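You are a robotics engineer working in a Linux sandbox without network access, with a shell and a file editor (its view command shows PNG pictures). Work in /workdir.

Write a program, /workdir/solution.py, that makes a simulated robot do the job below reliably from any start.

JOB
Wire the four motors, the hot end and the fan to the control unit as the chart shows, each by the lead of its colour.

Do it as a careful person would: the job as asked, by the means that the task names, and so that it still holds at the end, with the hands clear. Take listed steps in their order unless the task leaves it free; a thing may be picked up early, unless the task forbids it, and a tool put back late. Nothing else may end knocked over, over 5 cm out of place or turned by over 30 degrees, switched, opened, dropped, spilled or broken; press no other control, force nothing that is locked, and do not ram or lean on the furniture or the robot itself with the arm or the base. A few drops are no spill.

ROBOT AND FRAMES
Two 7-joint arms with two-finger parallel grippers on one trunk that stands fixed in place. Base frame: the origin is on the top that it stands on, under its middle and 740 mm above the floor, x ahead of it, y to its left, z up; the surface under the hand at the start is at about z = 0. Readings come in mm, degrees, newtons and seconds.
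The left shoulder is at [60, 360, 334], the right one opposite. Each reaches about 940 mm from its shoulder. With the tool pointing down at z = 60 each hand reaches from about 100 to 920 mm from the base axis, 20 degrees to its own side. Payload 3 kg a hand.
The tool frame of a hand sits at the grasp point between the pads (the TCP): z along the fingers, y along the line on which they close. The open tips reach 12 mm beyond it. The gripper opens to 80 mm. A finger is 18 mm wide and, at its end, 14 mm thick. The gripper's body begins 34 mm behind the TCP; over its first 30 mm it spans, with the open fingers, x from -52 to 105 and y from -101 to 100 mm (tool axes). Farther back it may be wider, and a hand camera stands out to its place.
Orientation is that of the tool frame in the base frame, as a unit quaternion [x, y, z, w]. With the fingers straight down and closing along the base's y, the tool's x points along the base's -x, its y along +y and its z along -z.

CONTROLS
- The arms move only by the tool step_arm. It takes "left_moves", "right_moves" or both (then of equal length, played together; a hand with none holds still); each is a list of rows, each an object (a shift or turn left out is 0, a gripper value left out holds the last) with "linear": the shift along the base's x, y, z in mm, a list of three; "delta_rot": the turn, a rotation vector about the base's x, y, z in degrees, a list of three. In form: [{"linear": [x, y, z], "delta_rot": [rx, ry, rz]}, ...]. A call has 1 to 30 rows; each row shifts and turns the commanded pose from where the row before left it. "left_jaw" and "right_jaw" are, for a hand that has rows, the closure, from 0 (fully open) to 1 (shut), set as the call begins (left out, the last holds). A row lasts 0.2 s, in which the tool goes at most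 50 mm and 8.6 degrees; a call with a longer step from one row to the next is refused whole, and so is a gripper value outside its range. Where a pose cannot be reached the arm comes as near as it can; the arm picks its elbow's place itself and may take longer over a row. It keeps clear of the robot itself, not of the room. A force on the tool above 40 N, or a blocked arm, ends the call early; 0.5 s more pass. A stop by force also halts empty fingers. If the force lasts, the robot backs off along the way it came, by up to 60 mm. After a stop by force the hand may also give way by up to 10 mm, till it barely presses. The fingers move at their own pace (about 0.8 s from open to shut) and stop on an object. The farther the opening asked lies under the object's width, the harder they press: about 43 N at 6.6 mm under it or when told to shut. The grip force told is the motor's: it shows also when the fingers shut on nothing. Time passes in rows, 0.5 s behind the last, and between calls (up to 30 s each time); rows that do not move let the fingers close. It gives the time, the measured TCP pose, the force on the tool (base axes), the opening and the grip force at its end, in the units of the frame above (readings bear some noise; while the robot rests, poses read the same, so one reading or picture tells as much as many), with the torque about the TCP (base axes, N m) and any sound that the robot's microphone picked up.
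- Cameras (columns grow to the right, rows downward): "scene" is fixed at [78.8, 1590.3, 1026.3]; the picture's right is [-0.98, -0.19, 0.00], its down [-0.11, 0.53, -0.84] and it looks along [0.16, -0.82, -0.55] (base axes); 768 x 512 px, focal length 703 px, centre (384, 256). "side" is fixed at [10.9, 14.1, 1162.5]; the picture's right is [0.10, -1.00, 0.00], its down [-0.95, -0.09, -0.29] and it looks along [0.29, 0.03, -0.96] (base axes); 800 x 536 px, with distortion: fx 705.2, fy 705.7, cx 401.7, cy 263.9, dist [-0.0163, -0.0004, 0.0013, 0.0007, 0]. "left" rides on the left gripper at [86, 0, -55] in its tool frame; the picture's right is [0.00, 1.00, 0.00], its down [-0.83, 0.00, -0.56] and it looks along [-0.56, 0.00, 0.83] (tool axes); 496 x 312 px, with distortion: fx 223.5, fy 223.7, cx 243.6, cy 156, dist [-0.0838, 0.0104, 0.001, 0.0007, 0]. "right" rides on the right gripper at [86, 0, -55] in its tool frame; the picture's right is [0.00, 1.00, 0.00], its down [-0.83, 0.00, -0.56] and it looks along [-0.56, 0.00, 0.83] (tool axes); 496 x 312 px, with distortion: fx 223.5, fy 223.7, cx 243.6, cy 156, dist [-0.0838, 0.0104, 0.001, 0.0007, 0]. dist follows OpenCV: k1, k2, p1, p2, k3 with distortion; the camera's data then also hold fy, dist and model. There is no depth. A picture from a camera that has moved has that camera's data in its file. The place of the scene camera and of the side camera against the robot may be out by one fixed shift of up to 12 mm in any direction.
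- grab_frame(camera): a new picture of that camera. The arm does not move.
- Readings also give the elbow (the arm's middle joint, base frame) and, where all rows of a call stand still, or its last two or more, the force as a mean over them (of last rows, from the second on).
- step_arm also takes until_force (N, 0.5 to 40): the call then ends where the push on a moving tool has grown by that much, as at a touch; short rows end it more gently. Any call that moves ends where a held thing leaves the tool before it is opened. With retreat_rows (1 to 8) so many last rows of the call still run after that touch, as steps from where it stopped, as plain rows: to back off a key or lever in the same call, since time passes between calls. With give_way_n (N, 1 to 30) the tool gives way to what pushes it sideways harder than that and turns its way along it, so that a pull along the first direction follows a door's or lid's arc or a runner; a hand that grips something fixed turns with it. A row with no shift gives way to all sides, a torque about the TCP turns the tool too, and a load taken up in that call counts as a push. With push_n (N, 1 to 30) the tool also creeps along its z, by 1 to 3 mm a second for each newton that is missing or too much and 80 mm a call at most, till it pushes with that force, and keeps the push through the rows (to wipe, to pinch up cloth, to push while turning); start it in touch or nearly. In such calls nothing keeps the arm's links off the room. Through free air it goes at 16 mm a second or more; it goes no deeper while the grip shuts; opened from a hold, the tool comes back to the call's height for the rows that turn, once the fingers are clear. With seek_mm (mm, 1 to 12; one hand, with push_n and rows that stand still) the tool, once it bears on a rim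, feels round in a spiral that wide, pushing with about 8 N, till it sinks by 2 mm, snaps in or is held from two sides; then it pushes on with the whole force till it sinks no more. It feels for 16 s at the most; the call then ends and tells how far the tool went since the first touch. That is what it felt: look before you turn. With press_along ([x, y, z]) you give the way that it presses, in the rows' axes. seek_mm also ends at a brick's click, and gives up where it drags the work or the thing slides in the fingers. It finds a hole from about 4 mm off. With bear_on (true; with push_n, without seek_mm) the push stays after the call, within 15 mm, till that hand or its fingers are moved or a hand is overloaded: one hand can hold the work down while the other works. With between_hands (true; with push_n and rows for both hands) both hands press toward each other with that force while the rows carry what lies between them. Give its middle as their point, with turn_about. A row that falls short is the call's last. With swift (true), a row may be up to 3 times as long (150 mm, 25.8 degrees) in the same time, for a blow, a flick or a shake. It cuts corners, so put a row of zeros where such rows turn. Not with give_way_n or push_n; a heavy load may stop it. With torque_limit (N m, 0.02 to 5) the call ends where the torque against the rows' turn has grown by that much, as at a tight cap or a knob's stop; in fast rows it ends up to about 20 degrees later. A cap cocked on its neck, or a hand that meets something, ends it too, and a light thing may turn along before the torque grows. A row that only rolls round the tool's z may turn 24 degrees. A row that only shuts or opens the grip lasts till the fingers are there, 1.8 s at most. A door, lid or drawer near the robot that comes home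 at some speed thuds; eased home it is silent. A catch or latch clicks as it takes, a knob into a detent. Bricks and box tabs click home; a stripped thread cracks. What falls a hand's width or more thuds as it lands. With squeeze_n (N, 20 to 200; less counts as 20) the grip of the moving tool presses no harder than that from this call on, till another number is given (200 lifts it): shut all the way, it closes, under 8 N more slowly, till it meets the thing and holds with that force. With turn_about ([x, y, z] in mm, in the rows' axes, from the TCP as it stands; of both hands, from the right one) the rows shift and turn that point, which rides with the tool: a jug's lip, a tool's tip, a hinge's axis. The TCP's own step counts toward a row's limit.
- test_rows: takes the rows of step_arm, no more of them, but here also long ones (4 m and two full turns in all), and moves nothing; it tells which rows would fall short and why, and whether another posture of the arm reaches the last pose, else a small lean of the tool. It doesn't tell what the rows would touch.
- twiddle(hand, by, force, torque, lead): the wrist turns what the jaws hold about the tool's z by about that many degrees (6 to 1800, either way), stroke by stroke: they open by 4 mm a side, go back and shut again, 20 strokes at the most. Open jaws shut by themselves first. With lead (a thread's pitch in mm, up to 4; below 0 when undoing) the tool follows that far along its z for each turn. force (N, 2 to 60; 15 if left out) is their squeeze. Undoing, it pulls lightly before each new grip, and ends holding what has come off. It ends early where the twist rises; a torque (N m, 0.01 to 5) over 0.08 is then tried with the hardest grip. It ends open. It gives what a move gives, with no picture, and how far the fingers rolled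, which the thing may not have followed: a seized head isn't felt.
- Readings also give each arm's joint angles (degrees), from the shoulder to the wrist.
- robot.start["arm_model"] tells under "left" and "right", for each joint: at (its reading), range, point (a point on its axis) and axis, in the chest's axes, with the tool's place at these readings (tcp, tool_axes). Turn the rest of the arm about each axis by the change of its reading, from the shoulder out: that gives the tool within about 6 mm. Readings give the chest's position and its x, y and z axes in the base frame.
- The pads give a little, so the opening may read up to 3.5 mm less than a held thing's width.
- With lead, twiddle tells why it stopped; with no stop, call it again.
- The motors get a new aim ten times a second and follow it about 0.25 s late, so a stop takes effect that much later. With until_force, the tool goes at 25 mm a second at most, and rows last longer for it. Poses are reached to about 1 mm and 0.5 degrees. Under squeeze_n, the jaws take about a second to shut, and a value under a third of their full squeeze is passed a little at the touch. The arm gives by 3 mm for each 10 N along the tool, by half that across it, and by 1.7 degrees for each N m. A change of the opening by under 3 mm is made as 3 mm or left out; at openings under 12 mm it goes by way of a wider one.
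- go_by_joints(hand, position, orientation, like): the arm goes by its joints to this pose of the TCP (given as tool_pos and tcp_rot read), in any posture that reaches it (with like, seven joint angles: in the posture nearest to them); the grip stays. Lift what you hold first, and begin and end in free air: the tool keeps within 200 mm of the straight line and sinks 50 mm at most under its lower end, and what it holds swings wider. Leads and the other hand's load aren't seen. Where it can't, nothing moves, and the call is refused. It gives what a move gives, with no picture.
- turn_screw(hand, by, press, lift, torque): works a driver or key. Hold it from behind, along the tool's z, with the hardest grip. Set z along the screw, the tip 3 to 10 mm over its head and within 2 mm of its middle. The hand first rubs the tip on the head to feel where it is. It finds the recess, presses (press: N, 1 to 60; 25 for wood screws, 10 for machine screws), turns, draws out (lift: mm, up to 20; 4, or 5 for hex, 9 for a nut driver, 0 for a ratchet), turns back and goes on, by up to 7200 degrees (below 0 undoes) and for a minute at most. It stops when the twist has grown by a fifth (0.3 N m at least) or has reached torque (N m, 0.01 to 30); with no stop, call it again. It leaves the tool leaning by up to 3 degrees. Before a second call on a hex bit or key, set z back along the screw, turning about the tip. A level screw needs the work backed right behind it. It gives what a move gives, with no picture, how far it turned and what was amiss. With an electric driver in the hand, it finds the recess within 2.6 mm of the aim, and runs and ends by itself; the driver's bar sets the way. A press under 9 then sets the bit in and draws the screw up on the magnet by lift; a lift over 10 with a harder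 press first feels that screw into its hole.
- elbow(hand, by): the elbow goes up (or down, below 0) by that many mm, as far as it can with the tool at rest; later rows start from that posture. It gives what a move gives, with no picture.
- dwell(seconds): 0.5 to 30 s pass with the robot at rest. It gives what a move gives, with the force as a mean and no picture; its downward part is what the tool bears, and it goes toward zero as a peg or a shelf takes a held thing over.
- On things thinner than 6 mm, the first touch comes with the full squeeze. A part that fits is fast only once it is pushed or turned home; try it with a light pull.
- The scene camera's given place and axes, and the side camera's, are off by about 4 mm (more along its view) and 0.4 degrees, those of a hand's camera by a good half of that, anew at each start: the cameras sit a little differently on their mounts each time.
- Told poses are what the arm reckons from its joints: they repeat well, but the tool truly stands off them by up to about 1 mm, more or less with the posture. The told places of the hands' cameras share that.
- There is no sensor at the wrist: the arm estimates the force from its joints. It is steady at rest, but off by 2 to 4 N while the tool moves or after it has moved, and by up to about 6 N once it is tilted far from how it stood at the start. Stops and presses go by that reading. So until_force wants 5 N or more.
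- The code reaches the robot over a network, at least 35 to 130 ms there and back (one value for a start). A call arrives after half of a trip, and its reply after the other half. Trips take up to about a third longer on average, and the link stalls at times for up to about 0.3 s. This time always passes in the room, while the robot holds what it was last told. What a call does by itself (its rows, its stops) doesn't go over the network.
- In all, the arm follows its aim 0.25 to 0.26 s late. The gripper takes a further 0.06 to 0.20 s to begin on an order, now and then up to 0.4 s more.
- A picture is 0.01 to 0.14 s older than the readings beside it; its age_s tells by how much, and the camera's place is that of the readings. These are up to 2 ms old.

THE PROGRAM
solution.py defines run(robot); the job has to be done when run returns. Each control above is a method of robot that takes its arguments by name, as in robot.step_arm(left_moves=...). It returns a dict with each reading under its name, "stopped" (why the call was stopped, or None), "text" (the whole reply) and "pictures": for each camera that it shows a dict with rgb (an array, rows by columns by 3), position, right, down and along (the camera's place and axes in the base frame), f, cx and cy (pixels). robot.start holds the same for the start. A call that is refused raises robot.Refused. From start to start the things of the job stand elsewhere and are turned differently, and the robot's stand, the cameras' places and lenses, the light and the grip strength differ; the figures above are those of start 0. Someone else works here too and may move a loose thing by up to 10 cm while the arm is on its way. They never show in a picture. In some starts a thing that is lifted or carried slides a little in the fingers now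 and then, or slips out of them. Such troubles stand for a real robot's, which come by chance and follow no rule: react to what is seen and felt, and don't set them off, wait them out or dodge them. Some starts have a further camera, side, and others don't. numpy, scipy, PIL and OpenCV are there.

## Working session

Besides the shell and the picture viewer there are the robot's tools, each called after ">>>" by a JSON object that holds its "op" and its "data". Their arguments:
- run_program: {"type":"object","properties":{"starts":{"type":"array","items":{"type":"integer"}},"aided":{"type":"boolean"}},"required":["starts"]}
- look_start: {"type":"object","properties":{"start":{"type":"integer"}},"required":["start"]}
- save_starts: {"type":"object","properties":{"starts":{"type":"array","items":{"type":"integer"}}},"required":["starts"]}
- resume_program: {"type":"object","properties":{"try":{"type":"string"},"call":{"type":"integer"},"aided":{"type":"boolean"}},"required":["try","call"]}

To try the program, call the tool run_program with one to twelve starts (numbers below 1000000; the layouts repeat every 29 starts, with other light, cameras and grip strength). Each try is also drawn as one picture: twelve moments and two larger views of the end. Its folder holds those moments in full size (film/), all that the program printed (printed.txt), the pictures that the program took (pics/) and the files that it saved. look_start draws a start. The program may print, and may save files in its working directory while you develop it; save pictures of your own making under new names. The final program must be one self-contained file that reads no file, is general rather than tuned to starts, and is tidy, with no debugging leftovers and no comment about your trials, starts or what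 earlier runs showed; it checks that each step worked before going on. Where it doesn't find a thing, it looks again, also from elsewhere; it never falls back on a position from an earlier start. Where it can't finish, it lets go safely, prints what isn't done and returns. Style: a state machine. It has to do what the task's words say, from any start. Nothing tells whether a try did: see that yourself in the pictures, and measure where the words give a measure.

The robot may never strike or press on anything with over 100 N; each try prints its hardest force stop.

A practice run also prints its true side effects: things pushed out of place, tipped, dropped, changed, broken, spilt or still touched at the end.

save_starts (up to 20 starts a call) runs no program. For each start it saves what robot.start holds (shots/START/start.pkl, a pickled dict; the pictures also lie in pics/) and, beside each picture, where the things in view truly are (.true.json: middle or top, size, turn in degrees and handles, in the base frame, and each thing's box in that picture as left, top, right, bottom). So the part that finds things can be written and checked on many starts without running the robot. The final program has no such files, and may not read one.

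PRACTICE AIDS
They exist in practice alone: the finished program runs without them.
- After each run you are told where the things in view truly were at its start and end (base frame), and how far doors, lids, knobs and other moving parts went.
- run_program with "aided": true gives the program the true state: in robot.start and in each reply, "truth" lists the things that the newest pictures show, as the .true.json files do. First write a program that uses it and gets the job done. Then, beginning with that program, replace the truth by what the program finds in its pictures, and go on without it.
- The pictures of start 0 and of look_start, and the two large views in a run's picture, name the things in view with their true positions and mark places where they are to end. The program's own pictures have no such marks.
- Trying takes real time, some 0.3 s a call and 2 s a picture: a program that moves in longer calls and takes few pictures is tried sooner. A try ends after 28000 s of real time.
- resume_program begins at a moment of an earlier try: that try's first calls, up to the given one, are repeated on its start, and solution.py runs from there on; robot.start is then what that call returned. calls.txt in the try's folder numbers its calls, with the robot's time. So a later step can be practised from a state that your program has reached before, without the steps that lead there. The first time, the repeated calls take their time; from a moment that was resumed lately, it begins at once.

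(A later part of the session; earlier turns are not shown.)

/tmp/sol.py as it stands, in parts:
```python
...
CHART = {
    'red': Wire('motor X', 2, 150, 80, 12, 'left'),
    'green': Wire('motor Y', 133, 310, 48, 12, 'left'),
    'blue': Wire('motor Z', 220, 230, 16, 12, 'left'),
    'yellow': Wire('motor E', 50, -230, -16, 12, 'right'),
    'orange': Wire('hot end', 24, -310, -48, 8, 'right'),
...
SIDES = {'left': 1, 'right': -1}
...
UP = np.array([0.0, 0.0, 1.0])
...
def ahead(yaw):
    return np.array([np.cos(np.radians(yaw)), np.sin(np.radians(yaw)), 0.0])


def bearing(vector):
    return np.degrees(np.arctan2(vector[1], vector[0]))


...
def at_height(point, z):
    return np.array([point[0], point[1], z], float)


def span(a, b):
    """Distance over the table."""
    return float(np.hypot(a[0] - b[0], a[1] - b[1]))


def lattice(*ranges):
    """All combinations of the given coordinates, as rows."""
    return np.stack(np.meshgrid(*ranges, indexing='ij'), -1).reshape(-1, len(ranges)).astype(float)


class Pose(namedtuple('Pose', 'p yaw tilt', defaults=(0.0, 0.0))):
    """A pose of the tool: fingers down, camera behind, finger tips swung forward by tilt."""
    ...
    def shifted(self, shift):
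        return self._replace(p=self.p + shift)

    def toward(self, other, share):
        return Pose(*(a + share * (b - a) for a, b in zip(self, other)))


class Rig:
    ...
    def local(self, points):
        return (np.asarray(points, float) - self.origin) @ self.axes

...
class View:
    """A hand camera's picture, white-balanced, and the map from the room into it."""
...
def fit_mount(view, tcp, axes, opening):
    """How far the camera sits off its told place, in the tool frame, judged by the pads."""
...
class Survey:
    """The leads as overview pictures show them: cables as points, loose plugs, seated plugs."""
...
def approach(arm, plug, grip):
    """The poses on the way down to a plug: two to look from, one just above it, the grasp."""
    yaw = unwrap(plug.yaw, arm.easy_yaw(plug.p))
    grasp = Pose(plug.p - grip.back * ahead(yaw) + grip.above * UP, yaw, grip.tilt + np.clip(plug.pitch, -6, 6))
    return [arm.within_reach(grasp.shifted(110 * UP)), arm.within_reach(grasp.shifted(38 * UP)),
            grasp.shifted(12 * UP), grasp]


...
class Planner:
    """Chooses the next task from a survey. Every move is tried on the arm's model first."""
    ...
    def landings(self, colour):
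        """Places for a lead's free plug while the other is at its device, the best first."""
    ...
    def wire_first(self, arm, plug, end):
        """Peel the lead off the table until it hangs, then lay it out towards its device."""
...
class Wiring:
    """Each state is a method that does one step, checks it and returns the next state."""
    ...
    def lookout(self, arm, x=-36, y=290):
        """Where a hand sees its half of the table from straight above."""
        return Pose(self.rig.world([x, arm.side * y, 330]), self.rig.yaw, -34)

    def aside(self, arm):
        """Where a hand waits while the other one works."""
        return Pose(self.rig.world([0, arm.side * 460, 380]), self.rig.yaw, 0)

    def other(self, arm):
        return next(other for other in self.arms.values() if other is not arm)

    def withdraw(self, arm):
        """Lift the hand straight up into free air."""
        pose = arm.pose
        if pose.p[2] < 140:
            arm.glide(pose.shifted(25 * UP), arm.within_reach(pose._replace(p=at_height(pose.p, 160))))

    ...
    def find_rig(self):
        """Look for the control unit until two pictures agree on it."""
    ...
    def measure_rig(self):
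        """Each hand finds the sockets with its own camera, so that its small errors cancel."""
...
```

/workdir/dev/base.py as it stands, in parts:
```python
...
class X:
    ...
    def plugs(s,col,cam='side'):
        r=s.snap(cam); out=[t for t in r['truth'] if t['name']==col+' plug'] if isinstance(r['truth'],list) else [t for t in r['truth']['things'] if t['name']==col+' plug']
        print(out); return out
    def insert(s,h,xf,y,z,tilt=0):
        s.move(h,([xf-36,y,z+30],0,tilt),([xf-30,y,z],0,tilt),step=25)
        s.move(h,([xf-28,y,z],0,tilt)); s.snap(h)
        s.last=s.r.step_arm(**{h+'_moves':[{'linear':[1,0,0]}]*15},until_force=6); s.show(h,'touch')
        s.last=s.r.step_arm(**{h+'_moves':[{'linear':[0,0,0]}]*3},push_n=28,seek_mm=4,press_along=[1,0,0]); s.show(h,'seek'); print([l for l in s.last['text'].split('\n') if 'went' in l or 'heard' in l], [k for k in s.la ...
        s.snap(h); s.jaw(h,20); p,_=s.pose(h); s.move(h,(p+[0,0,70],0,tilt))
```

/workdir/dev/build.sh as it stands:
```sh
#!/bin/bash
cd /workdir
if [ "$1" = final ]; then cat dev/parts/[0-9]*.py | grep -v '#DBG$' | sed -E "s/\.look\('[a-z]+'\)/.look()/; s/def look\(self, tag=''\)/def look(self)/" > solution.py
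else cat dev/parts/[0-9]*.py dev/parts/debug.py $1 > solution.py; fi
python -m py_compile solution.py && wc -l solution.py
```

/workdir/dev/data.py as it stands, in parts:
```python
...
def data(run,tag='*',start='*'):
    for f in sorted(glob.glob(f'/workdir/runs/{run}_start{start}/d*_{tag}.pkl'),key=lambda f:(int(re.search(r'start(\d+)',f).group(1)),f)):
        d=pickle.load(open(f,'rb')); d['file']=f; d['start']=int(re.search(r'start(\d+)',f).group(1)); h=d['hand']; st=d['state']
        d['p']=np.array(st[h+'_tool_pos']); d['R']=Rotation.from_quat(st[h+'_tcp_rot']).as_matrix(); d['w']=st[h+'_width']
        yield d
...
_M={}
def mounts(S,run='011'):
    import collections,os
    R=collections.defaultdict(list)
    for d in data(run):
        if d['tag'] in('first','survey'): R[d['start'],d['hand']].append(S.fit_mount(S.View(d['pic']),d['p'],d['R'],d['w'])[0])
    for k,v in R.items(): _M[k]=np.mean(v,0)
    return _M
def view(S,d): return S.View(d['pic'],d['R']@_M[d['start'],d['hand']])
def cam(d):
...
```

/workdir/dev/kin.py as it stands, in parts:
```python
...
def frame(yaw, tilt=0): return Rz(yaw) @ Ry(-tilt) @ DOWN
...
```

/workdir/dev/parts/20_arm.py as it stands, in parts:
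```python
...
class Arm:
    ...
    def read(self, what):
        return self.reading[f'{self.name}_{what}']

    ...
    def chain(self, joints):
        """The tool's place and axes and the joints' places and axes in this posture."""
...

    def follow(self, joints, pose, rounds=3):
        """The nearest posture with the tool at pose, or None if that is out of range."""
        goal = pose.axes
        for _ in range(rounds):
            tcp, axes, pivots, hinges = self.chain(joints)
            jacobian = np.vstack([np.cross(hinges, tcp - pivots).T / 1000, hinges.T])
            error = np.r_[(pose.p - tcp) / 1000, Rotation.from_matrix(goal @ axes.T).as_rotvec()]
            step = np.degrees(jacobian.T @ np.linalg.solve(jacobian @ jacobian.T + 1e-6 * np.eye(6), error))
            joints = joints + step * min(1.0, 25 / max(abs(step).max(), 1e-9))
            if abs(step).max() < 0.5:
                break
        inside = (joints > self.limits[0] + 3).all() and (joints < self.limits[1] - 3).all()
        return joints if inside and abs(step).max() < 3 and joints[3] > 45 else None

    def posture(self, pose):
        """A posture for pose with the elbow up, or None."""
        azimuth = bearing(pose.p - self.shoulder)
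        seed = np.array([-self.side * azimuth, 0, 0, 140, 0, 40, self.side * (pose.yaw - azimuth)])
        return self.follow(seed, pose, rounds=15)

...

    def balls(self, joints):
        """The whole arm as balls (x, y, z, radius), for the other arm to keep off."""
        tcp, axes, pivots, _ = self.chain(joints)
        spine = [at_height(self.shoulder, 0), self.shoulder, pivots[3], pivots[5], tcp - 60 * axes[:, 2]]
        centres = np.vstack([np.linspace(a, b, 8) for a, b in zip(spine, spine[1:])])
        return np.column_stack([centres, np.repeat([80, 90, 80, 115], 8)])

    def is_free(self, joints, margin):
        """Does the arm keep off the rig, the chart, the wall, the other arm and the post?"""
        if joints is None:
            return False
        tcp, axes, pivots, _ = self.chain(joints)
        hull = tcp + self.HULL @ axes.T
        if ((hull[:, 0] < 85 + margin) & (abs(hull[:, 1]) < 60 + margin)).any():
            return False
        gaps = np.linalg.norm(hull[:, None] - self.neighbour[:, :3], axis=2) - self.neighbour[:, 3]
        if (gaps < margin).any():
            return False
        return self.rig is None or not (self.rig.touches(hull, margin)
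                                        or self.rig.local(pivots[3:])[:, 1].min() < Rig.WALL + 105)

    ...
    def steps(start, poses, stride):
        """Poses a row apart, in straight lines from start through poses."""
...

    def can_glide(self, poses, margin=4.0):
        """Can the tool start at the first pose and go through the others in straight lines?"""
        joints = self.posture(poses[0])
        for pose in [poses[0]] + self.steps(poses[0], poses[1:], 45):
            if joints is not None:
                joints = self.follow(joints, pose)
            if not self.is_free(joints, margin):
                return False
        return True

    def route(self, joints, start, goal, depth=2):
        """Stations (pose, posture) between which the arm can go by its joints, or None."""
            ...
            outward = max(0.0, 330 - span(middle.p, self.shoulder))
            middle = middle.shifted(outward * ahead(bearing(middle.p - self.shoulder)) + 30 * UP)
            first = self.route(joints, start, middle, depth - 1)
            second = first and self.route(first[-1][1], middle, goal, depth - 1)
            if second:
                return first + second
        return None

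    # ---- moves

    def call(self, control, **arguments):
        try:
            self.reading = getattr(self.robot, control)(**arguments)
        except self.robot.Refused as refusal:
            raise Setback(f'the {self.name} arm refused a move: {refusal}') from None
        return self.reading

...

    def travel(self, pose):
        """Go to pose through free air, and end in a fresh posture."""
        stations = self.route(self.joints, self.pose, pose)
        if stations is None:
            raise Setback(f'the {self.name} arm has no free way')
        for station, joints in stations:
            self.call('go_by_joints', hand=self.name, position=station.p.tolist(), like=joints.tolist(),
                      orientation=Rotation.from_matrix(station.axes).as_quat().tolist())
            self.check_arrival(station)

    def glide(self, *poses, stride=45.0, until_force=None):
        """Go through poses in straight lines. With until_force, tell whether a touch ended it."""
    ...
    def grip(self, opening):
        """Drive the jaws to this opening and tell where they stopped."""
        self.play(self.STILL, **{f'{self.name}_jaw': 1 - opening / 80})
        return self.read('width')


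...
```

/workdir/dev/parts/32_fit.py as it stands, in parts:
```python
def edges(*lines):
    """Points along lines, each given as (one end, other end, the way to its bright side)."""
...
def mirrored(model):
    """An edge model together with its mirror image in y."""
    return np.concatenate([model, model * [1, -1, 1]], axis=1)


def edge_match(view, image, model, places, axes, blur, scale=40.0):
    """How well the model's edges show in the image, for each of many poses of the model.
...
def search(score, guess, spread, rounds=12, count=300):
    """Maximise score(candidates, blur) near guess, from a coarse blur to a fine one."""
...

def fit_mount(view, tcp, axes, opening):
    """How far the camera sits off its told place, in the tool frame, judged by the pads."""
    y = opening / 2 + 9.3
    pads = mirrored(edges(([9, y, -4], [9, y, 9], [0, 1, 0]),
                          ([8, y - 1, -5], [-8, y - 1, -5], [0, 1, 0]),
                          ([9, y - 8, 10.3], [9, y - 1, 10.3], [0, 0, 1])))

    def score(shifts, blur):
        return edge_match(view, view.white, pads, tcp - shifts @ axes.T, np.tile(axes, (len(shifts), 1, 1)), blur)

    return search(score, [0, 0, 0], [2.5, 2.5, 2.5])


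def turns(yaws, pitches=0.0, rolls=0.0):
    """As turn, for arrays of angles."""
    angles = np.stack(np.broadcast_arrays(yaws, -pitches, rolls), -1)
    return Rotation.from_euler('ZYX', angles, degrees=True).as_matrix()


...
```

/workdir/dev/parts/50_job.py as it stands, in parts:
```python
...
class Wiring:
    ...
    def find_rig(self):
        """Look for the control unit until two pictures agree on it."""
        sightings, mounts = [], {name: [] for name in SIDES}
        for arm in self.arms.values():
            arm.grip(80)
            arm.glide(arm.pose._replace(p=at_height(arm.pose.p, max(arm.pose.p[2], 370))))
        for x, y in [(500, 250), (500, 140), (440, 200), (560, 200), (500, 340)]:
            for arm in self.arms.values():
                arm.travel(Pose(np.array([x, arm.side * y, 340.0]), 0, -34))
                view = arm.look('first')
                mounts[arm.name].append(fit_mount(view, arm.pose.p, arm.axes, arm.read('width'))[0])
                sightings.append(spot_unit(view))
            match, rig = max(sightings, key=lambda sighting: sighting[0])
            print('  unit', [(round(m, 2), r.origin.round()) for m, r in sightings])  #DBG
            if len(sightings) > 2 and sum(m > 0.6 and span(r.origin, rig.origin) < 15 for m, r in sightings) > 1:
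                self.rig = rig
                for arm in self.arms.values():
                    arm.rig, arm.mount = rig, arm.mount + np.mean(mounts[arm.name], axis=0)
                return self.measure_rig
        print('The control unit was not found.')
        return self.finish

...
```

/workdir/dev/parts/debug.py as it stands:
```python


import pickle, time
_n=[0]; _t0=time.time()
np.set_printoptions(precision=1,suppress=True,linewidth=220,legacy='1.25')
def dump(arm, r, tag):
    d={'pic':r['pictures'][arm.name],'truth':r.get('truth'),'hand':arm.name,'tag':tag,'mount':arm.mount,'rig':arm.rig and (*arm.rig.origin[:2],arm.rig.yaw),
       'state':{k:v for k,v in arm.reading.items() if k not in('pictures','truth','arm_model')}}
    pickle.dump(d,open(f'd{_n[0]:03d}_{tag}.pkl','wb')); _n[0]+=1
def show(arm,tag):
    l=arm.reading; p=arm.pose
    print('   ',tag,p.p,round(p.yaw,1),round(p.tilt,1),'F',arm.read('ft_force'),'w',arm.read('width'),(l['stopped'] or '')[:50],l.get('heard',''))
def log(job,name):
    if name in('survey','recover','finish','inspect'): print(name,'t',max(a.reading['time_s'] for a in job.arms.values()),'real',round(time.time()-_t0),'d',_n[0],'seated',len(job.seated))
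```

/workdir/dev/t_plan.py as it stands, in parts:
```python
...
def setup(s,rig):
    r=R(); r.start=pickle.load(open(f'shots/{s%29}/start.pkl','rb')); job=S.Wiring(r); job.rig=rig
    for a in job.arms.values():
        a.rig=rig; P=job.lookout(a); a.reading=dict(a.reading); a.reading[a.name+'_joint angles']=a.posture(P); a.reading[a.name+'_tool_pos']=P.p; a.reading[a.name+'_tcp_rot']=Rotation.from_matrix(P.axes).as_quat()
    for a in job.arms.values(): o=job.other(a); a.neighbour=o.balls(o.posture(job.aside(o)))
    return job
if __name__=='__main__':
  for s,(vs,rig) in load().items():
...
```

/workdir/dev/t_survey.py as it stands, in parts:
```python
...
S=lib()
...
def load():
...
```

```bash
cd /workdir; cat > dev/t_why.py <<'E'
import sys,time; sys.path.insert(0,'dev')
from t_plan import *
def why(self,poses,margin=4.0):
    j=self.posture(poses[0]); last=j
    if j is None: return ('start',poses[0])
    for pose in [poses[0]]+self.steps(poses[0],poses[1:],45):
        j=self.follow(j,pose)
        if j is None: return ('ik',pose.p.round(),round(pose.yaw),round(pose.tilt),round(S.span(pose.p,self.shoulder)),last.round())
        if not self.is_free(j,margin):
            nb=self.neighbour; self.neighbour=np.zeros((0,4)); k=self.is_free(j,margin); self.neighbour=nb
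            return ('other arm' if k else 'hit',self.rig.local(pose.p).round(),round(pose.yaw),round(pose.tilt))
        last=j
def feas(self,arm,poses):
    w=why(arm,poses)
    if w: print('     ',w); return False
    r=arm.route(arm.joints,arm.pose,poses[0])
    if not r: print('     no route',poses[0])
    return r
if __name__=='__main__':
  S.Planner.feasible=feas; D=load()
  for s,c in [(1,'green'),(1,'purple'),(3,'orange'),(6,'yellow'),(9,'orange'),(17,'red'),(20,'yellow'),(20,'green'),(10,'blue'),(10,'orange'),(22,'orange'),(27,'purple'),(28,'green')]:
    vs,rig=D[s]; job=setup(s,rig); sv=S.Survey(vs,rig); pl=S.Planner(sv,job.arms,set(),[]); arm=job.arms[S.CHART[c].hand]; print(s,c)
    for p in sv.plugs[c]:
        w=why(arm,S.approach(arm,p,pl.grip(p,None)))
        if w: print('   grasp',w); continue
        L=pl.landings(c); pl.landings=lambda c:L[:1]; pl.wire_first(arm,p,'device'); del pl.landings
E
python dev/t_why.py | sed 's/array//g; s/np.float64//g'
```

```text
1 green
   grasp ('hit', ([-20.,  68.,  56.]), -90, 0)
      ('ik', ([419., 159., 306.]), 90, 0, 412, ([ 20., -21.,   6., 151.,   3.,  50., 114.]))
1 purple
      ('ik', ([ 301., -564.,   54.]), -100, 9, 316, ([-56.,  -2.,  10., 169., -44.,  10.,  97.]))
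      ('ik', ([ 349., -222.,  162.]), 80, 9, 320, ([ 42., -11., -14., 171.,  18.,  15., -69.]))
3 orange
      ('ik', ([ 335., -516.,   54.]), -90, 9, 316, ([-45.,  -2.,  10., 169., -43.,  10.,  97.]))
      ('ik', ([ 320., -170.,  162.]), 90, 9, 322, ([ 53., -11., -14., 171.,  18.,  15., -69.]))
6 yellow
   grasp ('ik', ([ 337., -443.,   41.]), -90, 0, 290, ([-17.,   7.,  -0., 169.,  -0.,   4.,  73.]))
      ('hit', ([-178., -203.,  271.]), 90, 0)
9 orange
      ('start', Pose(p=([ 416.41, -276.6 ,  125.8 ]), yaw=(-90.0), tilt=(9.0)))
   grasp ('hit', ([-54., -11.,  30.]), 90, 0)
17 red
   grasp ('start', Pose(p=([293.14, 121.  , 125.8 ]), yaw=(-260.0), tilt=(0.0)))
      ('ik', ([ 326., -129.,  450.]), 60, 0, 557, ([ 46.,  -3.,  15., 105.,   1.,  78., 114.]))
20 yellow
   grasp ('ik', ([ 322., -435.,   47.]), -90, 0, 273, ([-16.,   6.,  -0., 169.,  -0.,   4.,  74.]))
      ('hit', ([-243., -146.,  234.]), 100, 0)
20 green
   grasp ('hit', ([-68.,   9.,  28.]), -90, 0)
   grasp ('ik', ([338., 394.,  42.]), 120, 0, 280, ([ -7.,   6.,  -0., 169.,  -0.,   4., 113.]))
10 blue
   grasp ('hit', ([-68.,  87.,  28.]), -70, 0)
   grasp ('ik', ([313., 486.,  41.]), 110, 0, 282, ([-27.,   7.,  -0., 169.,  -0.,   4.,  83.]))
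10 orange
      ('ik', ([ 370., -459.,   90.]), -110, 9, 325, ([-21.,  -9.,   4., 167., -21.,  24., 112.]))
   grasp ('hit', ([ -35., -144.,   54.]), 80, 0)
22 orange
      ('ik', ([ 373., -462.,   54.]), -90, 9, 329, ([-30.,  -1.,   7., 167., -39.,  13., 106.]))
   grasp ('hit', ([ -70., -146.,   30.]), 90, 0)
27 purple
      ('ik', ([ 428., -363.,   54.]), -80, 9, 368, ([ -6.,   3.,   3., 161., -33.,  17., 109.]))
   grasp ('hit', ([ -89., -101.,   28.]), 100, 0)
28 green
   grasp ('hit', ([-40., 153.,  28.]), -70, 0)
   grasp ('start', Pose(p=([391.99, 324.8 , 125.8 ]), yaw=(110.0), tilt=(0.0)))
```

```bash
cd /workdir; cat > dev/t_sw.py <<'E'
import sys,time; sys.path.insert(0,'dev')
from t_plan import *
vs,rig=load()[4]; job=setup(4,rig); a=job.arms['left']; print(a.limits); print(a.pivots); print(a.hinges); print(a.rest)
a.limits[:,6]=[-400,400]
for r,z in((340,16),(280,16),(230,16),(230,130),(200,130)):
  for j3,j5 in((0,0),(-10,30),(-20,60),(-30,90),(10,-30),(20,-60),(30,-90)):
    P=S.Pose(np.array([60+r,360,z*1.]),0,0)
    j=a.follow(np.array([0,0,j3,150,j5,20,0.]),P,rounds=40)
    print(r,z,(j3,j5),None if j is None else (j.round(),a.chain(j)[2][3].round()))
E
python dev/t_sw.py | sed 's/array//g; s/np.float64//g'
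```

```text
[[-164.  -99. -164.    6. -164.  -33. -209.]
 [ 164.   99.  164.  174.  164.  179.  119.]]
[[ 60.  360.1 333.9]
 [ 60.  360.1 333.9]
 [ 57.  360.  649.9]
 [139.5 361.5 650.7]
 [491.2 367.6 476. ]
 [491.2 367.6 476. ]
 [579.1 369.2 368.9]]
[[ 0.    0.   -1.  ]
 [-0.02  1.    0.  ]
 [ 0.01  0.   -1.  ]
 [-0.02  1.    0.  ]
 [-0.78 -0.01  0.62]
 [-0.02  1.    0.  ]
 [ 0.    0.    1.  ]]
[ -1.4   -0.55   0.4  129.08   0.01  51.54  -1.12]
340 16 (0, 0) (([  0.,  18.,   0., 163.,   0.,  -1.,   0.]), ([237., 360., 608.]))
340 16 (-10, 30) (([ 10.,  19.,  -1., 161.,  36.,   0., -27.]), ([238., 331., 606.]))
340 16 (-20, 60) (([ 19.,  20.,  -7., 159.,  52.,   3., -39.]), ([237., 310., 604.]))
340 16 (-30, 90) (([ 27.,  21., -13., 157.,  60.,   5., -46.]), ([235., 293., 602.]))
340 16 (10, -30) (([-10.,  19.,   1., 161., -36.,   0.,  27.]), ([238., 389., 606.]))
340 16 (20, -60) (([-19.,  20.,   7., 159., -52.,   3.,  39.]), ([237., 410., 604.]))
340 16 (30, -90) (([-27.,  21.,  13., 157., -60.,   5.,  46.]), ([235., 428., 602.]))
280 16 (0, 0) None
280 16 (-10, 30) (([ -7.,  19.,  22., 165.,  68.,  -7., -54.]), ([238., 350., 608.]))
280 16 (-20, 60) (([ 11.,  19.,   7., 162.,  85.,  -2., -68.]), ([234., 317., 607.]))
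280 16 (-30, 90) (([ 24.,  19.,  -5., 161.,  88.,   2., -69.]), ([227., 295., 607.]))
280 16 (10, -30) (([  7.,  19., -22., 165., -68.,  -7.,  53.]), ([238., 370., 608.]))
280 16 (20, -60) (([-11.,  19.,  -7., 162., -85.,  -2.,  68.]), ([234., 403., 607.]))
280 16 (30, -90) (([-24.,  19.,   5., 161., -88.,   2.,  69.]), ([227., 425., 607.]))
230 16 (0, 0) None
230 16 (-10, 30) None
230 16 (-20, 60) (([ 22.,  18.,  -2., 162., 118.,   1., -98.]), ([226., 295., 608.]))
230 16 (-30, 90) (([ 26.,  18.,  -6., 163., 116.,   2., -95.]), ([223., 289., 608.]))
230 16 (10, -30) None
230 16 (20, -60) (([ -22.,   18.,    2.,  162., -118.,    1.,   98.]), ([226., 425., 608.]))
230 16 (30, -90) (([ -26.,   18.,    6.,  163., -116.,    2.,   95.]), ([223., 431., 608.]))
230 130 (0, 0) None
230 130 (-10, 30) None
230 130 (-20, 60) None
230 130 (-30, 90) None
230 130 (10, -30) None
230 130 (20, -60) None
230 130 (30, -90) None
200 130 (0, 0) None
200 130 (-10, 30) None
200 130 (-20, 60) None
200 130 (-30, 90) None
200 130 (10, -30) None
200 130 (20, -60) None
200 130 (30, -90) None
```

```bash
cd /workdir; python - <<'E'
p='dev/parts/20_arm.py'; s=open(p).read()
i=s.index('    def posture(self, pose)'); j=s.index('    def balls(')
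s=s[:i]+'''    def postures(self, pose):
        """Postures for pose with the elbow up, the plainest first. The others roll the
        forearm, which brings the hand nearer to the shoulder and shifts the wrist's range."""
        azimuth = bearing(pose.p - self.shoulder)
        for roll in (0, 45, -45, 90, -90, 125, -125):
            seed = np.array([-self.side * azimuth + 0.3 * roll, 0, -0.2 * roll, 140 + 0.1 * abs(roll), roll,
                             40 - 0.3 * abs(roll), self.side * (pose.yaw - azimuth) - 0.8 * roll])
            joints = self.follow(seed, pose, rounds=15)
            if joints is not None:
                yield joints

    def within_reach(self, pose):
        """The pose, moved away from the shoulder as far as the folded arm needs."""
        lack = np.interp(pose.p[2], [50, 130, 450], [255, 290, 330]) - span(pose.p, self.shoulder)
        return pose.shifted(max(lack, 0) * ahead(bearing(pose.p - self.shoulder)))

'''+s[j:]
i=s.index('    def can_glide(self'); j=s.index('    # ---- moves')
s=s[:i]+'''    def glides(self, joints, poses, margin=4.0):
        """The posture after going from the first pose through the others in straight lines,
        or None if the arm cannot do that."""
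        for pose in [poses[0]] + self.steps(poses[0], poses[1:], 45):
            joints = self.follow(joints, pose)
            if not self.is_free(joints, margin):
                return None
        return joints

    def posture(self, *poses):
        """A posture at the first pose from which the arm can glide through the others, or None."""
        return next((joints for joints in self.postures(poses[0]) if self.glides(joints, poses) is not None), None)

    def route(self, joints, start, end, goal, depth=2):
        """Stations (pose, posture) by which the arm gets from one posture to another, or None."""
        if joints is None or end is None:
            return None
        if all(self.is_free(joints + share * (end - joints), 8) for share in np.linspace(0.1, 0.9, 9)):
            return [(goal, end)]
        if depth:
            middle = start.toward(goal, 0.5)
            middle = middle.shifted(max(0, 350 - span(middle.p, self.shoulder)) * ahead(bearing(middle.p - self.shoulder))
                                    + 30 * UP)
            between = self.follow((joints + end) / 2, middle, rounds=15)
            first = self.is_free(between, 8) and self.route(joints, start, between, middle, depth - 1)
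            second = first and self.route(between, middle, end, goal, depth - 1)
            if second:
                return first + second
        return None

'''+s[j:]
s=s.replace('''    def travel(self, pose):
        """Go to pose through free air, and end in a fresh posture."""
        stations = self.route(self.joints, self.pose, pose)''','''    def travel(self, pose, posture=None):
        """Go to pose through free air, and end in the given posture or the plainest one."""
        stations = self.route(self.joints, self.pose, self.posture(pose) if posture is None else posture, pose)''')
s=s.replace('''        if ((hull[:, 0] < 85 + margin) & (abs(hull[:, 1]) < 60 + margin)).any():
            return False
''','''        post = (hull[:, 0] < 85 + margin) & (abs(hull[:, 1]) < 60 + margin)
        base = (np.hypot(*(hull - self.shoulder)[:, :2].T) < 100 + margin) & (hull[:, 2] < 450)
        if post.any() or base.any():
            return False
''').replace("the other arm and the post?","the post, its own base and the other arm?")
open(p,'w').write(s)
E
cat > dev/exp_ik.py <<'E'

def run(robot):
    job=Wiring(robot); job.find_rig(); job.measure_rig(); rig=job.rig
    for name,cases in (('left',[(270,-30,-90),(275,10,110),(260,-70,-90),(330,-10,115),(300,-50,-120)]),('right',[(270,30,90),(280,-10,-100),(320,-25,-100),(262,60,110)])):
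        a=job.arms[name]; o=job.other(a); o.travel(job.aside(o))
        for r,b,yaw in cases:
            g=Pose(at_height(a.shoulder+r*ahead(b),40),yaw,9 if name=='right' else 0)
            hi=a.within_reach(g.shifted(90*UP)); top=a.within_reach(Pose(np.array([380,g.p[1]-a.side*100,450]),yaw,0))
            P=[hi,g,hi,top]; j=a.posture(*P)
            print(name,r,b,yaw,j)
            if j is None: continue
            try:
                a.travel(hi,j); print('    at',a.joints,a.reading['time_s'])
                for p,q in zip(P,P[1:]):
                    e=a.glides(a.joints,[p,q]); a.glide(q); print('    ',a.joints,'pred-act',None if e is None else (e-a.joints).round(),(a.pose.p-q.p).round(1),a.read('ft_force'))
            except Setback as e: print(e, a.joints, a.pose, a.reading['text'][:300])
            job.withdraw(a); a.travel(job.lookout(a))
E
dev/build.sh dev/exp_ik.py
```

```text
1169 solution.py
```

>>> {"op": "run_program", "data": {"starts": [4]}}

```text
start 4: the program ran to its end; ended at 35 s after 30 calls; force stops 0; side effects: none; picture: runs/012_start4/film.png
truly, at the start (base frame, mm): red lead middle [213.0, 264.0, 3.0]; red plug middle [158.0, 89.0, 6.0], turned 162.0 degrees; red plug middle [268.0, 439.0, 6.0], turned -18.0 degrees; green lead middle [401.0, 311.0, 3.0]; green plug middle [395.0, 129.0, 6.0], turned -178.0 degrees; green plug middle [404.0, 494.0, 6.0], turned 4.0 degrees; blue lead middle [361.0, 258.0, 3.0]; blue plug middle [381.0, 78.0, 6.0], turned -168.0 degrees; blue plug middle [380.0, 438.0, 6.0], turned -14.0 degrees; yellow lead middle [253.0, -116.0, 4.0]; yellow plug middle [234.0, -298.0, 6.0], turned 175.0 degrees; yellow plug middle [272.0, 65.0, 6.0], turned -5.0 degrees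; orange lead middle [232.0, -183.0, 3.0]; orange plug middle [283.0, -359.0, 6.0], turned -164.0 degrees; orange plug middle [180.0, -7.0, 6.0], turned 16.0 degrees; purple lead middle [438.0, -271.0, 3.0]
truly, at the end (base frame, mm): red lead middle [213.0, 264.0, 3.0]; red plug middle [158.0, 89.0, 6.0], turned 162.0 degrees; red plug middle [268.0, 439.0, 6.0], turned -18.0 degrees; green lead middle [401.0, 311.0, 3.0]; green plug middle [395.0, 129.0, 6.0], turned -178.0 degrees; green plug middle [404.0, 494.0, 6.0], turned 4.0 degrees; blue lead middle [361.0, 258.0, 3.0]; blue plug middle [381.0, 78.0, 6.0], turned -168.0 degrees; blue plug middle [380.0, 438.0, 6.0], turned -14.0 degrees; yellow lead middle [253.0, -116.0, 4.0]; yellow plug middle [234.0, -298.0, 6.0], turned 175.0 degrees; yellow plug middle [272.0, 65.0, 6.0], turned -5.0 degrees; orange lead middle [232.0, -183.0, 3.0]; orange plug middle [283.0, -359.0, 6.0], turned -164.0 degrees; orange plug middle [180.0, -7.0, 6.0], turned 16.0 degrees; purple lead middle [438.0, -271.0, 3.0]
  unit [(0.86, array([463.,  34.,   0.])), (0.88, array([465.,  39.,   0.]))]
  unit [(0.86, array([463.,  34.,   0.])), (0.88, array([465.,  39.,   0.])), (0.84, array([463.,  35.,   0.])), (0.86, array([464.,  39.,   0.]))]
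  rig left 0.51 [463.7  39.4   0. ] 0.08 [-5.   1.7  4.4]
  rig right 0.64 [464.3  39.9   0. ] 0.11 [-0.6 -0.3  0. ]
left 270 -30 -90 None
left 275 10 110 None
left 260 -70 -90 None
left 330 -10 115 None
left 300 -50 -120 None
right 270 30 90 None
right 280 -10 -100 None
right 320 -25 -100 None
right 262 60 110 None
```

```bash
cd /workdir; cat > dev/t_x.py <<'E'
import sys,time; sys.path.insert(0,'dev')
from t_plan import *
for run in('011','012'):
    for d in data(run,'*',4):
        if d['hand']=='left' and d['tag'] in('first','survey','rig'): print(run,d['tag'],S.fit_mount(S.View(d['pic']),d['p'],d['R'],d['w']),d['w'])
vs,rig=load()[4]; job=setup(4,rig); a=job.arms['left']
g=S.Pose(S.at_height(a.shoulder+270*S.ahead(-30),40),-90,0); hi=a.within_reach(g.shifted(90*S.UP)); top=a.within_reach(S.Pose(np.array([380,g.p[1]-100,450]),-90,0))
print(g,hi,top)
for j in a.postures(hi):
    print(j,a.is_free(j,4))
    for p in a.steps(hi,[g,hi,top],45):
        k=a.follow(j,p); print('   ',p.p,k,a.is_free(k,4))
        if k is None: break
        j=k
E
python dev/t_x.py 2>&1 | head -70
```

```text
011 first (array([-5.07,  1.54,  4.38]), 0.6967392563819885) 80.1
011 survey (array([ 1.  , -2.47,  0.19]), 0.4290168583393097) 80.1
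011 rig (array([-4.78,  1.67,  4.6 ]), 0.6680535674095154) 80.1
011 rig (array([-5.38,  1.6 ,  4.43]), 0.5174749493598938) 80.1
012 first (array([-5.01,  1.57,  4.33]), 0.7008315324783325) 80.1
012 first (array([-5.08,  1.81,  4.42]), 0.7098451256752014) 80.1
012 rig (array([-5.07,  1.9 ,  4.42]), 0.5800785422325134) 80.1
012 rig (array([-5.22,  1.62,  4.26]), 0.6948974132537842) 80.1
Pose(p=array([293.83, 225.1 ,  40.  ]), yaw=-90, tilt=0) Pose(p=array([311.15, 215.1 , 130.  ]), yaw=-90, tilt=0) Pose(p=array([380. , 125.1, 450. ]), yaw=-90, tilt=0)
```

```bash
cd /workdir; python - <<'E'
p='dev/parts/20_arm.py'; s=open(p).read()
s=s.replace('''    def follow(self, joints, pose, rounds=3):''','''    def follow(self, joints, pose, rounds=3, keep_roll=False):''')
s=s.replace('''            error = np.r_''','''            jacobian[:, 4] *= not keep_roll
            error = np.r_''')
s=s.replace("for roll in (0, 45, -45, 90, -90, 125, -125):","for roll in (0, 30, -30, 60, -60, 90, -90, 120, -120):")
s=s.replace("self.follow(seed, pose, rounds=15)\n            if joints","self.follow(seed, pose, rounds=15, keep_roll=roll != 0)\n            if joints")
open(p,'w').write(s)
p='dev/parts/32_fit.py'; s=open(p).read()
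i=s.index('def fit_mount'); j=s.index('def turns')
s=s[:i]+'''def fit_mount(shots):
    """How far a hand's camera sits off its told place, in the tool frame. It is judged by the
    pads of the wide open jaws in shots (view, the tool's place, the tool's axes)."""
    y = 40 + 9.3
    pads = mirrored(edges(([9, y, -4], [9, y, 9], [0, 1, 0]),
                          ([8, y - 1, -5], [-8, y - 1, -5], [0, 1, 0]),
                          ([9, y - 8, 10.3], [9, y - 1, 10.3], [0, 0, 1])))

    def score(shifts, blur):
        return np.mean([edge_match(view, view.white, pads, tcp - shifts @ axes.T, axes[None], blur)
                        for view, tcp, axes in shots], axis=0)

    guesses = lattice([-3, 3], [0], [-3, 3])
    return max((search(score, guess, [2.5, 2.5, 2.5]) for guess in guesses), key=lambda found: found[1])[0]


'''+s[j:]
open(p,'w').write(s)
p='dev/parts/50_job.py'; s=open(p).read()
s=s.replace("sightings, mounts = [], {name: [] for name in SIDES}","sightings, shots = [], {name: [] for name in SIDES}")
s=s.replace("mounts[arm.name].append(fit_mount(view, arm.pose.p, arm.axes, arm.read('width'))[0])","shots[arm.name].append((view, arm.pose.p, arm.axes))")
s=s.replace("np.mean(mounts[arm.name], axis=0)","fit_mount(shots[arm.name])")
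open(p,'w').write(s)
p='dev/data.py'; s=open(p).read()
s=s.replace("R[d['start'],d['hand']].append(S.fit_mount(S.View(d['pic']),d['p'],d['R'],d['w'])[0])","R[d['start'],d['hand']].append((S.View(d['pic']),d['p'],d['R']))").replace("_M[k]=np.mean(v,0)","_M[k]=S.fit_mount(v)")
s=s.replace("def view(S,d): return S.View(d['pic'],d['R']@_M[d['start'],d['hand']])","def view(S,d): return S.View(d['pic'],d['R']@(d['mount'] if 'mount' in d else _M[d['start'],d['hand']]))")
open(p,'w').write(s)
E
rm /tmp/sv.pkl; cat > dev/t_x.py <<'E'
import sys,time; sys.path.insert(0,'dev')
from t_plan import *
print({k:v.round(1).tolist() for k,v in mounts(S).items()})
vs,rig=load()[4]; job=setup(4,rig); a=job.arms['left']
for r,z in((250,16),(255,50),(270,130),(290,130),(310,130),(400,130),(300,250),(300,450)):
    print(r,z,[(j[[0,2,3,4,6]].round().astype(int).tolist()) for j in a.postures(S.Pose(S.at_height(a.shoulder+r*S.ahead(0),z),0,0))][::2])
E
python dev/t_x.py 2>&1 | head -70
```

```text
{(1, 'left'): [-3.2, -0.3, 1.3], (1, 'right'): [-2.1, 1.9, 3.3], (3, 'left'): [0.8, -0.4, 2.7], (3, 'right'): [1.6, 4.7, -0.4], (4, 'left'): [-5.0, 1.7, 4.5], (4, 'right'): [-0.6, -0.5, 0.2], (6, 'left'): [0.8, -0.3, -2.4], (6, 'right'): [0.3, -0.7, -1.7], (9, 'left'): [2.1, 1.0, -3.0], (9, 'right'): [0.7, 1.6, -0.9], (10, 'left'): [2.6, 0.7, 0.5], (10, 'right'): [1.8, -1.1, -1.0], (17, 'left'): [-2.6, 1.8, -0.3], (17, 'right'): [0.0, -2.5, 2.7], (20, 'left'): [3.8, 0.2, -3.1], (20, 'right'): [-1.8, 0.5, 1.7], (22, 'left'): [-4.1, 1.9, 4.7], (22, 'right'): [-4.4, 0.4, 6.8], (23, 'left'): [2.8, -0.5, -2.1], (23, 'right'): [1.7, -0.6, -1.1], (27, 'left'): [-1.8, -2.8, 2.3], (27, 'right'): [1.9, -1.0, -0.2], (28, 'left'): [4.3, 1.3, -2.6], (28, 'right'): [1.2, 0.5, -2.7]}
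250 16 [[154, -141, 171, 60, -48], [4, 13, 157, 120, -104]]
255 50 [[100, -72, 170, 90, -59], [-34, 48, 158, 120, -109]]
270 130 []
290 130 [[116, -90, 168, 90, -52]]
310 130 [[121, -105, 168, 60, -40], [112, -90, 165, 90, -52]]
400 130 [[0, 0, 156, 0, 0], [-96, 90, 155, -30, 21], [-95, 87, 151, -60, 42], [-96, 91, 149, -90, 52]]
300 250 [[0, 0, 168, 0, 0], [32, -35, 167, -30, 23], [63, -62, 162, -60, 48]]
300 450 [[0, 0, 143, 0, 0], [57, -34, 140, -30, 35]]
```

```bash
cd /workdir; python - <<'E'
p='dev/parts/20_arm.py'; s=open(p).read()
s=s.replace('''    def follow(self, joints, pose, rounds=3, keep_roll=False):''','''    def follow(self, joints, pose, rounds=3):''')
s=s.replace('''            jacobian[:, 4] *= not keep_roll\n''','')
s=s.replace("for roll in (0, 30, -30, 60, -60, 90, -90, 120, -120):","for roll in (0, 30, -30, 60, -60, 100, -100):")
s=s.replace(", keep_roll=roll != 0","")
s=s.replace('''            seed = np.array([-self.side * azimuth + 0.3 * roll, 0, -0.2 * roll, 140 + 0.1 * abs(roll), roll,
                             40 - 0.3 * abs(roll), self.side * (pose.yaw - azimuth) - 0.8 * roll])''','''            seed = np.array([-self.side * azimuth + 0.2 * roll, 10, -0.1 * roll, 150, roll, 25,
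                             self.side * (pose.yaw - azimuth) - 0.8 * roll])''')
i=s.index('    def within_reach'); j=s.index('    def balls(')
s=s[:i]+'''    def outward(self, pose, most=np.inf):
        """The pose, moved away from the shoulder to where the arm is not folded up tight."""
        lack = np.clip(340 - span(pose.p, self.shoulder), 0, most)
        return pose.shifted(lack * ahead(bearing(pose.p - self.shoulder)))

'''+s[j:]
i=s.index('    def posture(self, *poses'); j=s.index('    def route(')
s=s[:i]+'''    def posture(self, *poses):
        """A posture at the first pose from which the arm can glide through the others, or None.
        It is sought at the lowest pose, where the arm has the least choice."""
        lowest = int(np.argmin([pose.p[2] for pose in poses]))
        for joints in self.postures(poses[lowest]):
            first = self.glides(joints, poses[lowest::-1])
            if first is not None and self.glides(joints, poses[lowest:]) is not None:
                return first
        return None

'''+s[j:]
s=s.replace('''            middle = start.toward(goal, 0.5)
            middle = middle.shifted(max(0, 350 - span(middle.p, self.shoulder)) * ahead(bearing(middle.p - self.shoulder))
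                                    + 30 * UP)
''','''            middle = self.outward(start.toward(goal, 0.5).shifted(30 * UP))
''')
open(p,'w').write(s)
p='dev/exp_ik.py'; s=open(p).read()
s=s.replace("hi=a.within_reach(g.shifted(90*UP)); top=a.within_reach(","hi=a.outward(g.shifted(90*UP),40); top=a.outward(").replace("ahead(b),40)","ahead(b),35)")
open(p,'w').write(s)
E
sed -i 's/within_reach/outward/g' dev/parts/40_plan.py dev/parts/50_job.py
cat > dev/t_x.py <<'E'
import sys,time; sys.path.insert(0,'dev')
from t_plan import *
vs,rig=load()[4]; job=setup(4,rig); a=job.arms['left']
for tilt in(0,9):
  for r in(250,265,280,300,330,380,450):
    row=''
    for dy in range(-260,181,10):
        g=S.Pose(S.at_height(a.shoulder+r*S.ahead(-30),16),-30+dy,tilt); P=[a.outward(g.shifted(110*S.UP),40),a.outward(g.shifted(38*S.UP),16),g.shifted(12*S.UP),g]
        a.rig=None; j=a.posture(*P); row+='.' if j is None else str(int(abs(j[4])//15))
    print(tilt,r,row)
E
python dev/t_x.py; dev/build.sh dev/exp_ik.py
```

```text
0 250 .............................................
0 265 .............................................
0 280 .............................................
0 300 ......00000000000000000000000000000000.......
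0 330 ......00000000000000000000000000000000.......
0 380 ......00000000000000000000000000000000.......
0 450 .....0000000000000000000000000000000000......
9 250 ....................101010......10101010............
9 265 ......00000000......991010....10101099............
9 280 .....00000000112112..99.....9.99...221.......
9 300 .....0000000011122311111...8.99..22000.......
9 330 .....000000001111223421.92.29..2432101.......
9 380 .....000000000111111222210001222211100.......
9 450 ....1000000000001111110000000001111100.......
1176 solution.py
```

>>> {"op": "run_program", "data": {"starts": [4]}}

```text
start 4: the program ran to its end; ended at 46 s after 35 calls; force stops 0; side effects: none; picture: runs/013_start4/film.png
truly, at the start (base frame, mm): red lead middle [213.0, 264.0, 3.0]; red plug middle [158.0, 89.0, 6.0], turned 162.0 degrees; red plug middle [268.0, 439.0, 6.0], turned -18.0 degrees; green lead middle [401.0, 311.0, 3.0]; green plug middle [395.0, 129.0, 6.0], turned -178.0 degrees; green plug middle [404.0, 494.0, 6.0], turned 4.0 degrees; blue lead middle [361.0, 258.0, 3.0]; blue plug middle [381.0, 78.0, 6.0], turned -168.0 degrees; blue plug middle [380.0, 438.0, 6.0], turned -14.0 degrees; yellow lead middle [253.0, -116.0, 4.0]; yellow plug middle [234.0, -298.0, 6.0], turned 175.0 degrees; yellow plug middle [272.0, 65.0, 6.0], turned -5.0 degrees; orange lead middle [232.0, -183.0, 3.0]; orange plug middle [283.0, -359.0, 6.0], turned -164.0 degrees; orange plug middle [180.0, -7.0, 6.0], turned 16.0 degrees; purple lead middle [438.0, -271.0, 3.0]
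truly, at the end (base frame, mm): red lead middle [213.0, 264.0, 3.0]; red plug middle [158.0, 89.0, 6.0], turned 162.0 degrees; red plug middle [268.0, 439.0, 6.0], turned -18.0 degrees; green lead middle [401.0, 311.0, 3.0]; green plug middle [395.0, 129.0, 6.0], turned -178.0 degrees; green plug middle [404.0, 494.0, 6.0], turned 4.0 degrees; blue lead middle [361.0, 258.0, 3.0]; blue plug middle [381.0, 78.0, 6.0], turned -168.0 degrees; blue plug middle [380.0, 438.0, 6.0], turned -14.0 degrees; yellow lead middle [253.0, -116.0, 4.0]; yellow plug middle [234.0, -298.0, 6.0], turned 175.0 degrees; yellow plug middle [272.0, 65.0, 6.0], turned -5.0 degrees; orange lead middle [232.0, -183.0, 3.0]; orange plug middle [283.0, -359.0, 6.0], turned -164.0 degrees; orange plug middle [180.0, -7.0, 6.0], turned 16.0 degrees; purple lead middle [438.0, -271.0, 3.0]
  unit [(0.86, array([464.,  33.,   0.])), (0.88, array([463.,  38.,   0.]))]
  unit [(0.86, array([464.,  33.,   0.])), (0.88, array([463.,  38.,   0.])), (0.84, array([463.,  34.,   0.])), (0.86, array([464.,  39.,   0.]))]
  rig left 0.5 [463.7  39.5   0. ] 0.07 [-5.1  1.8  4.4]
  rig right 0.64 [464.3  39.8   0. ] 0.05 [-0.5 -0.4 -0.1]
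left 270 -30 -90 None
left 275 10 110 None
left 260 -70 -90 None
left 330 -10 115 None
left 300 -50 -120 [ 50.   -8.7   0.  167.1   0.   21.6 -70. ]
    at [ 48.8  -8.6   1.4 167.2   0.4  21.3 -70.2] 37.7
     [ 50.1  10.9  -1.2 170.6  -4.4  -1.1 -66.6] pred-act [-0.  0.  1.  0.  2. -1. -2.] [ 0.1 -0.2  0.3] [-0.4, -1.5, 0.3]
     [ 49.7  -8.7   0.3 167.2   0.1  21.4 -69.9] pred-act [-5.  0.  6. -0.  2.  0. -2.] [0.1 0.2 0. ] [-0.7, -1.5, -0.7]
     [ 47.1 -18.5  -1.1 121.   -0.3  77.4 -73.8] pred-act [ 1.  0. -1. -0. -0.  0.  0.] [-0.4  0.2  0.5] [-1.9, -1.7, 0.4]
right 270 30 90 None
right 280 -10 -100 None
right 320 -25 -100 None
right 262 60 110 None
```

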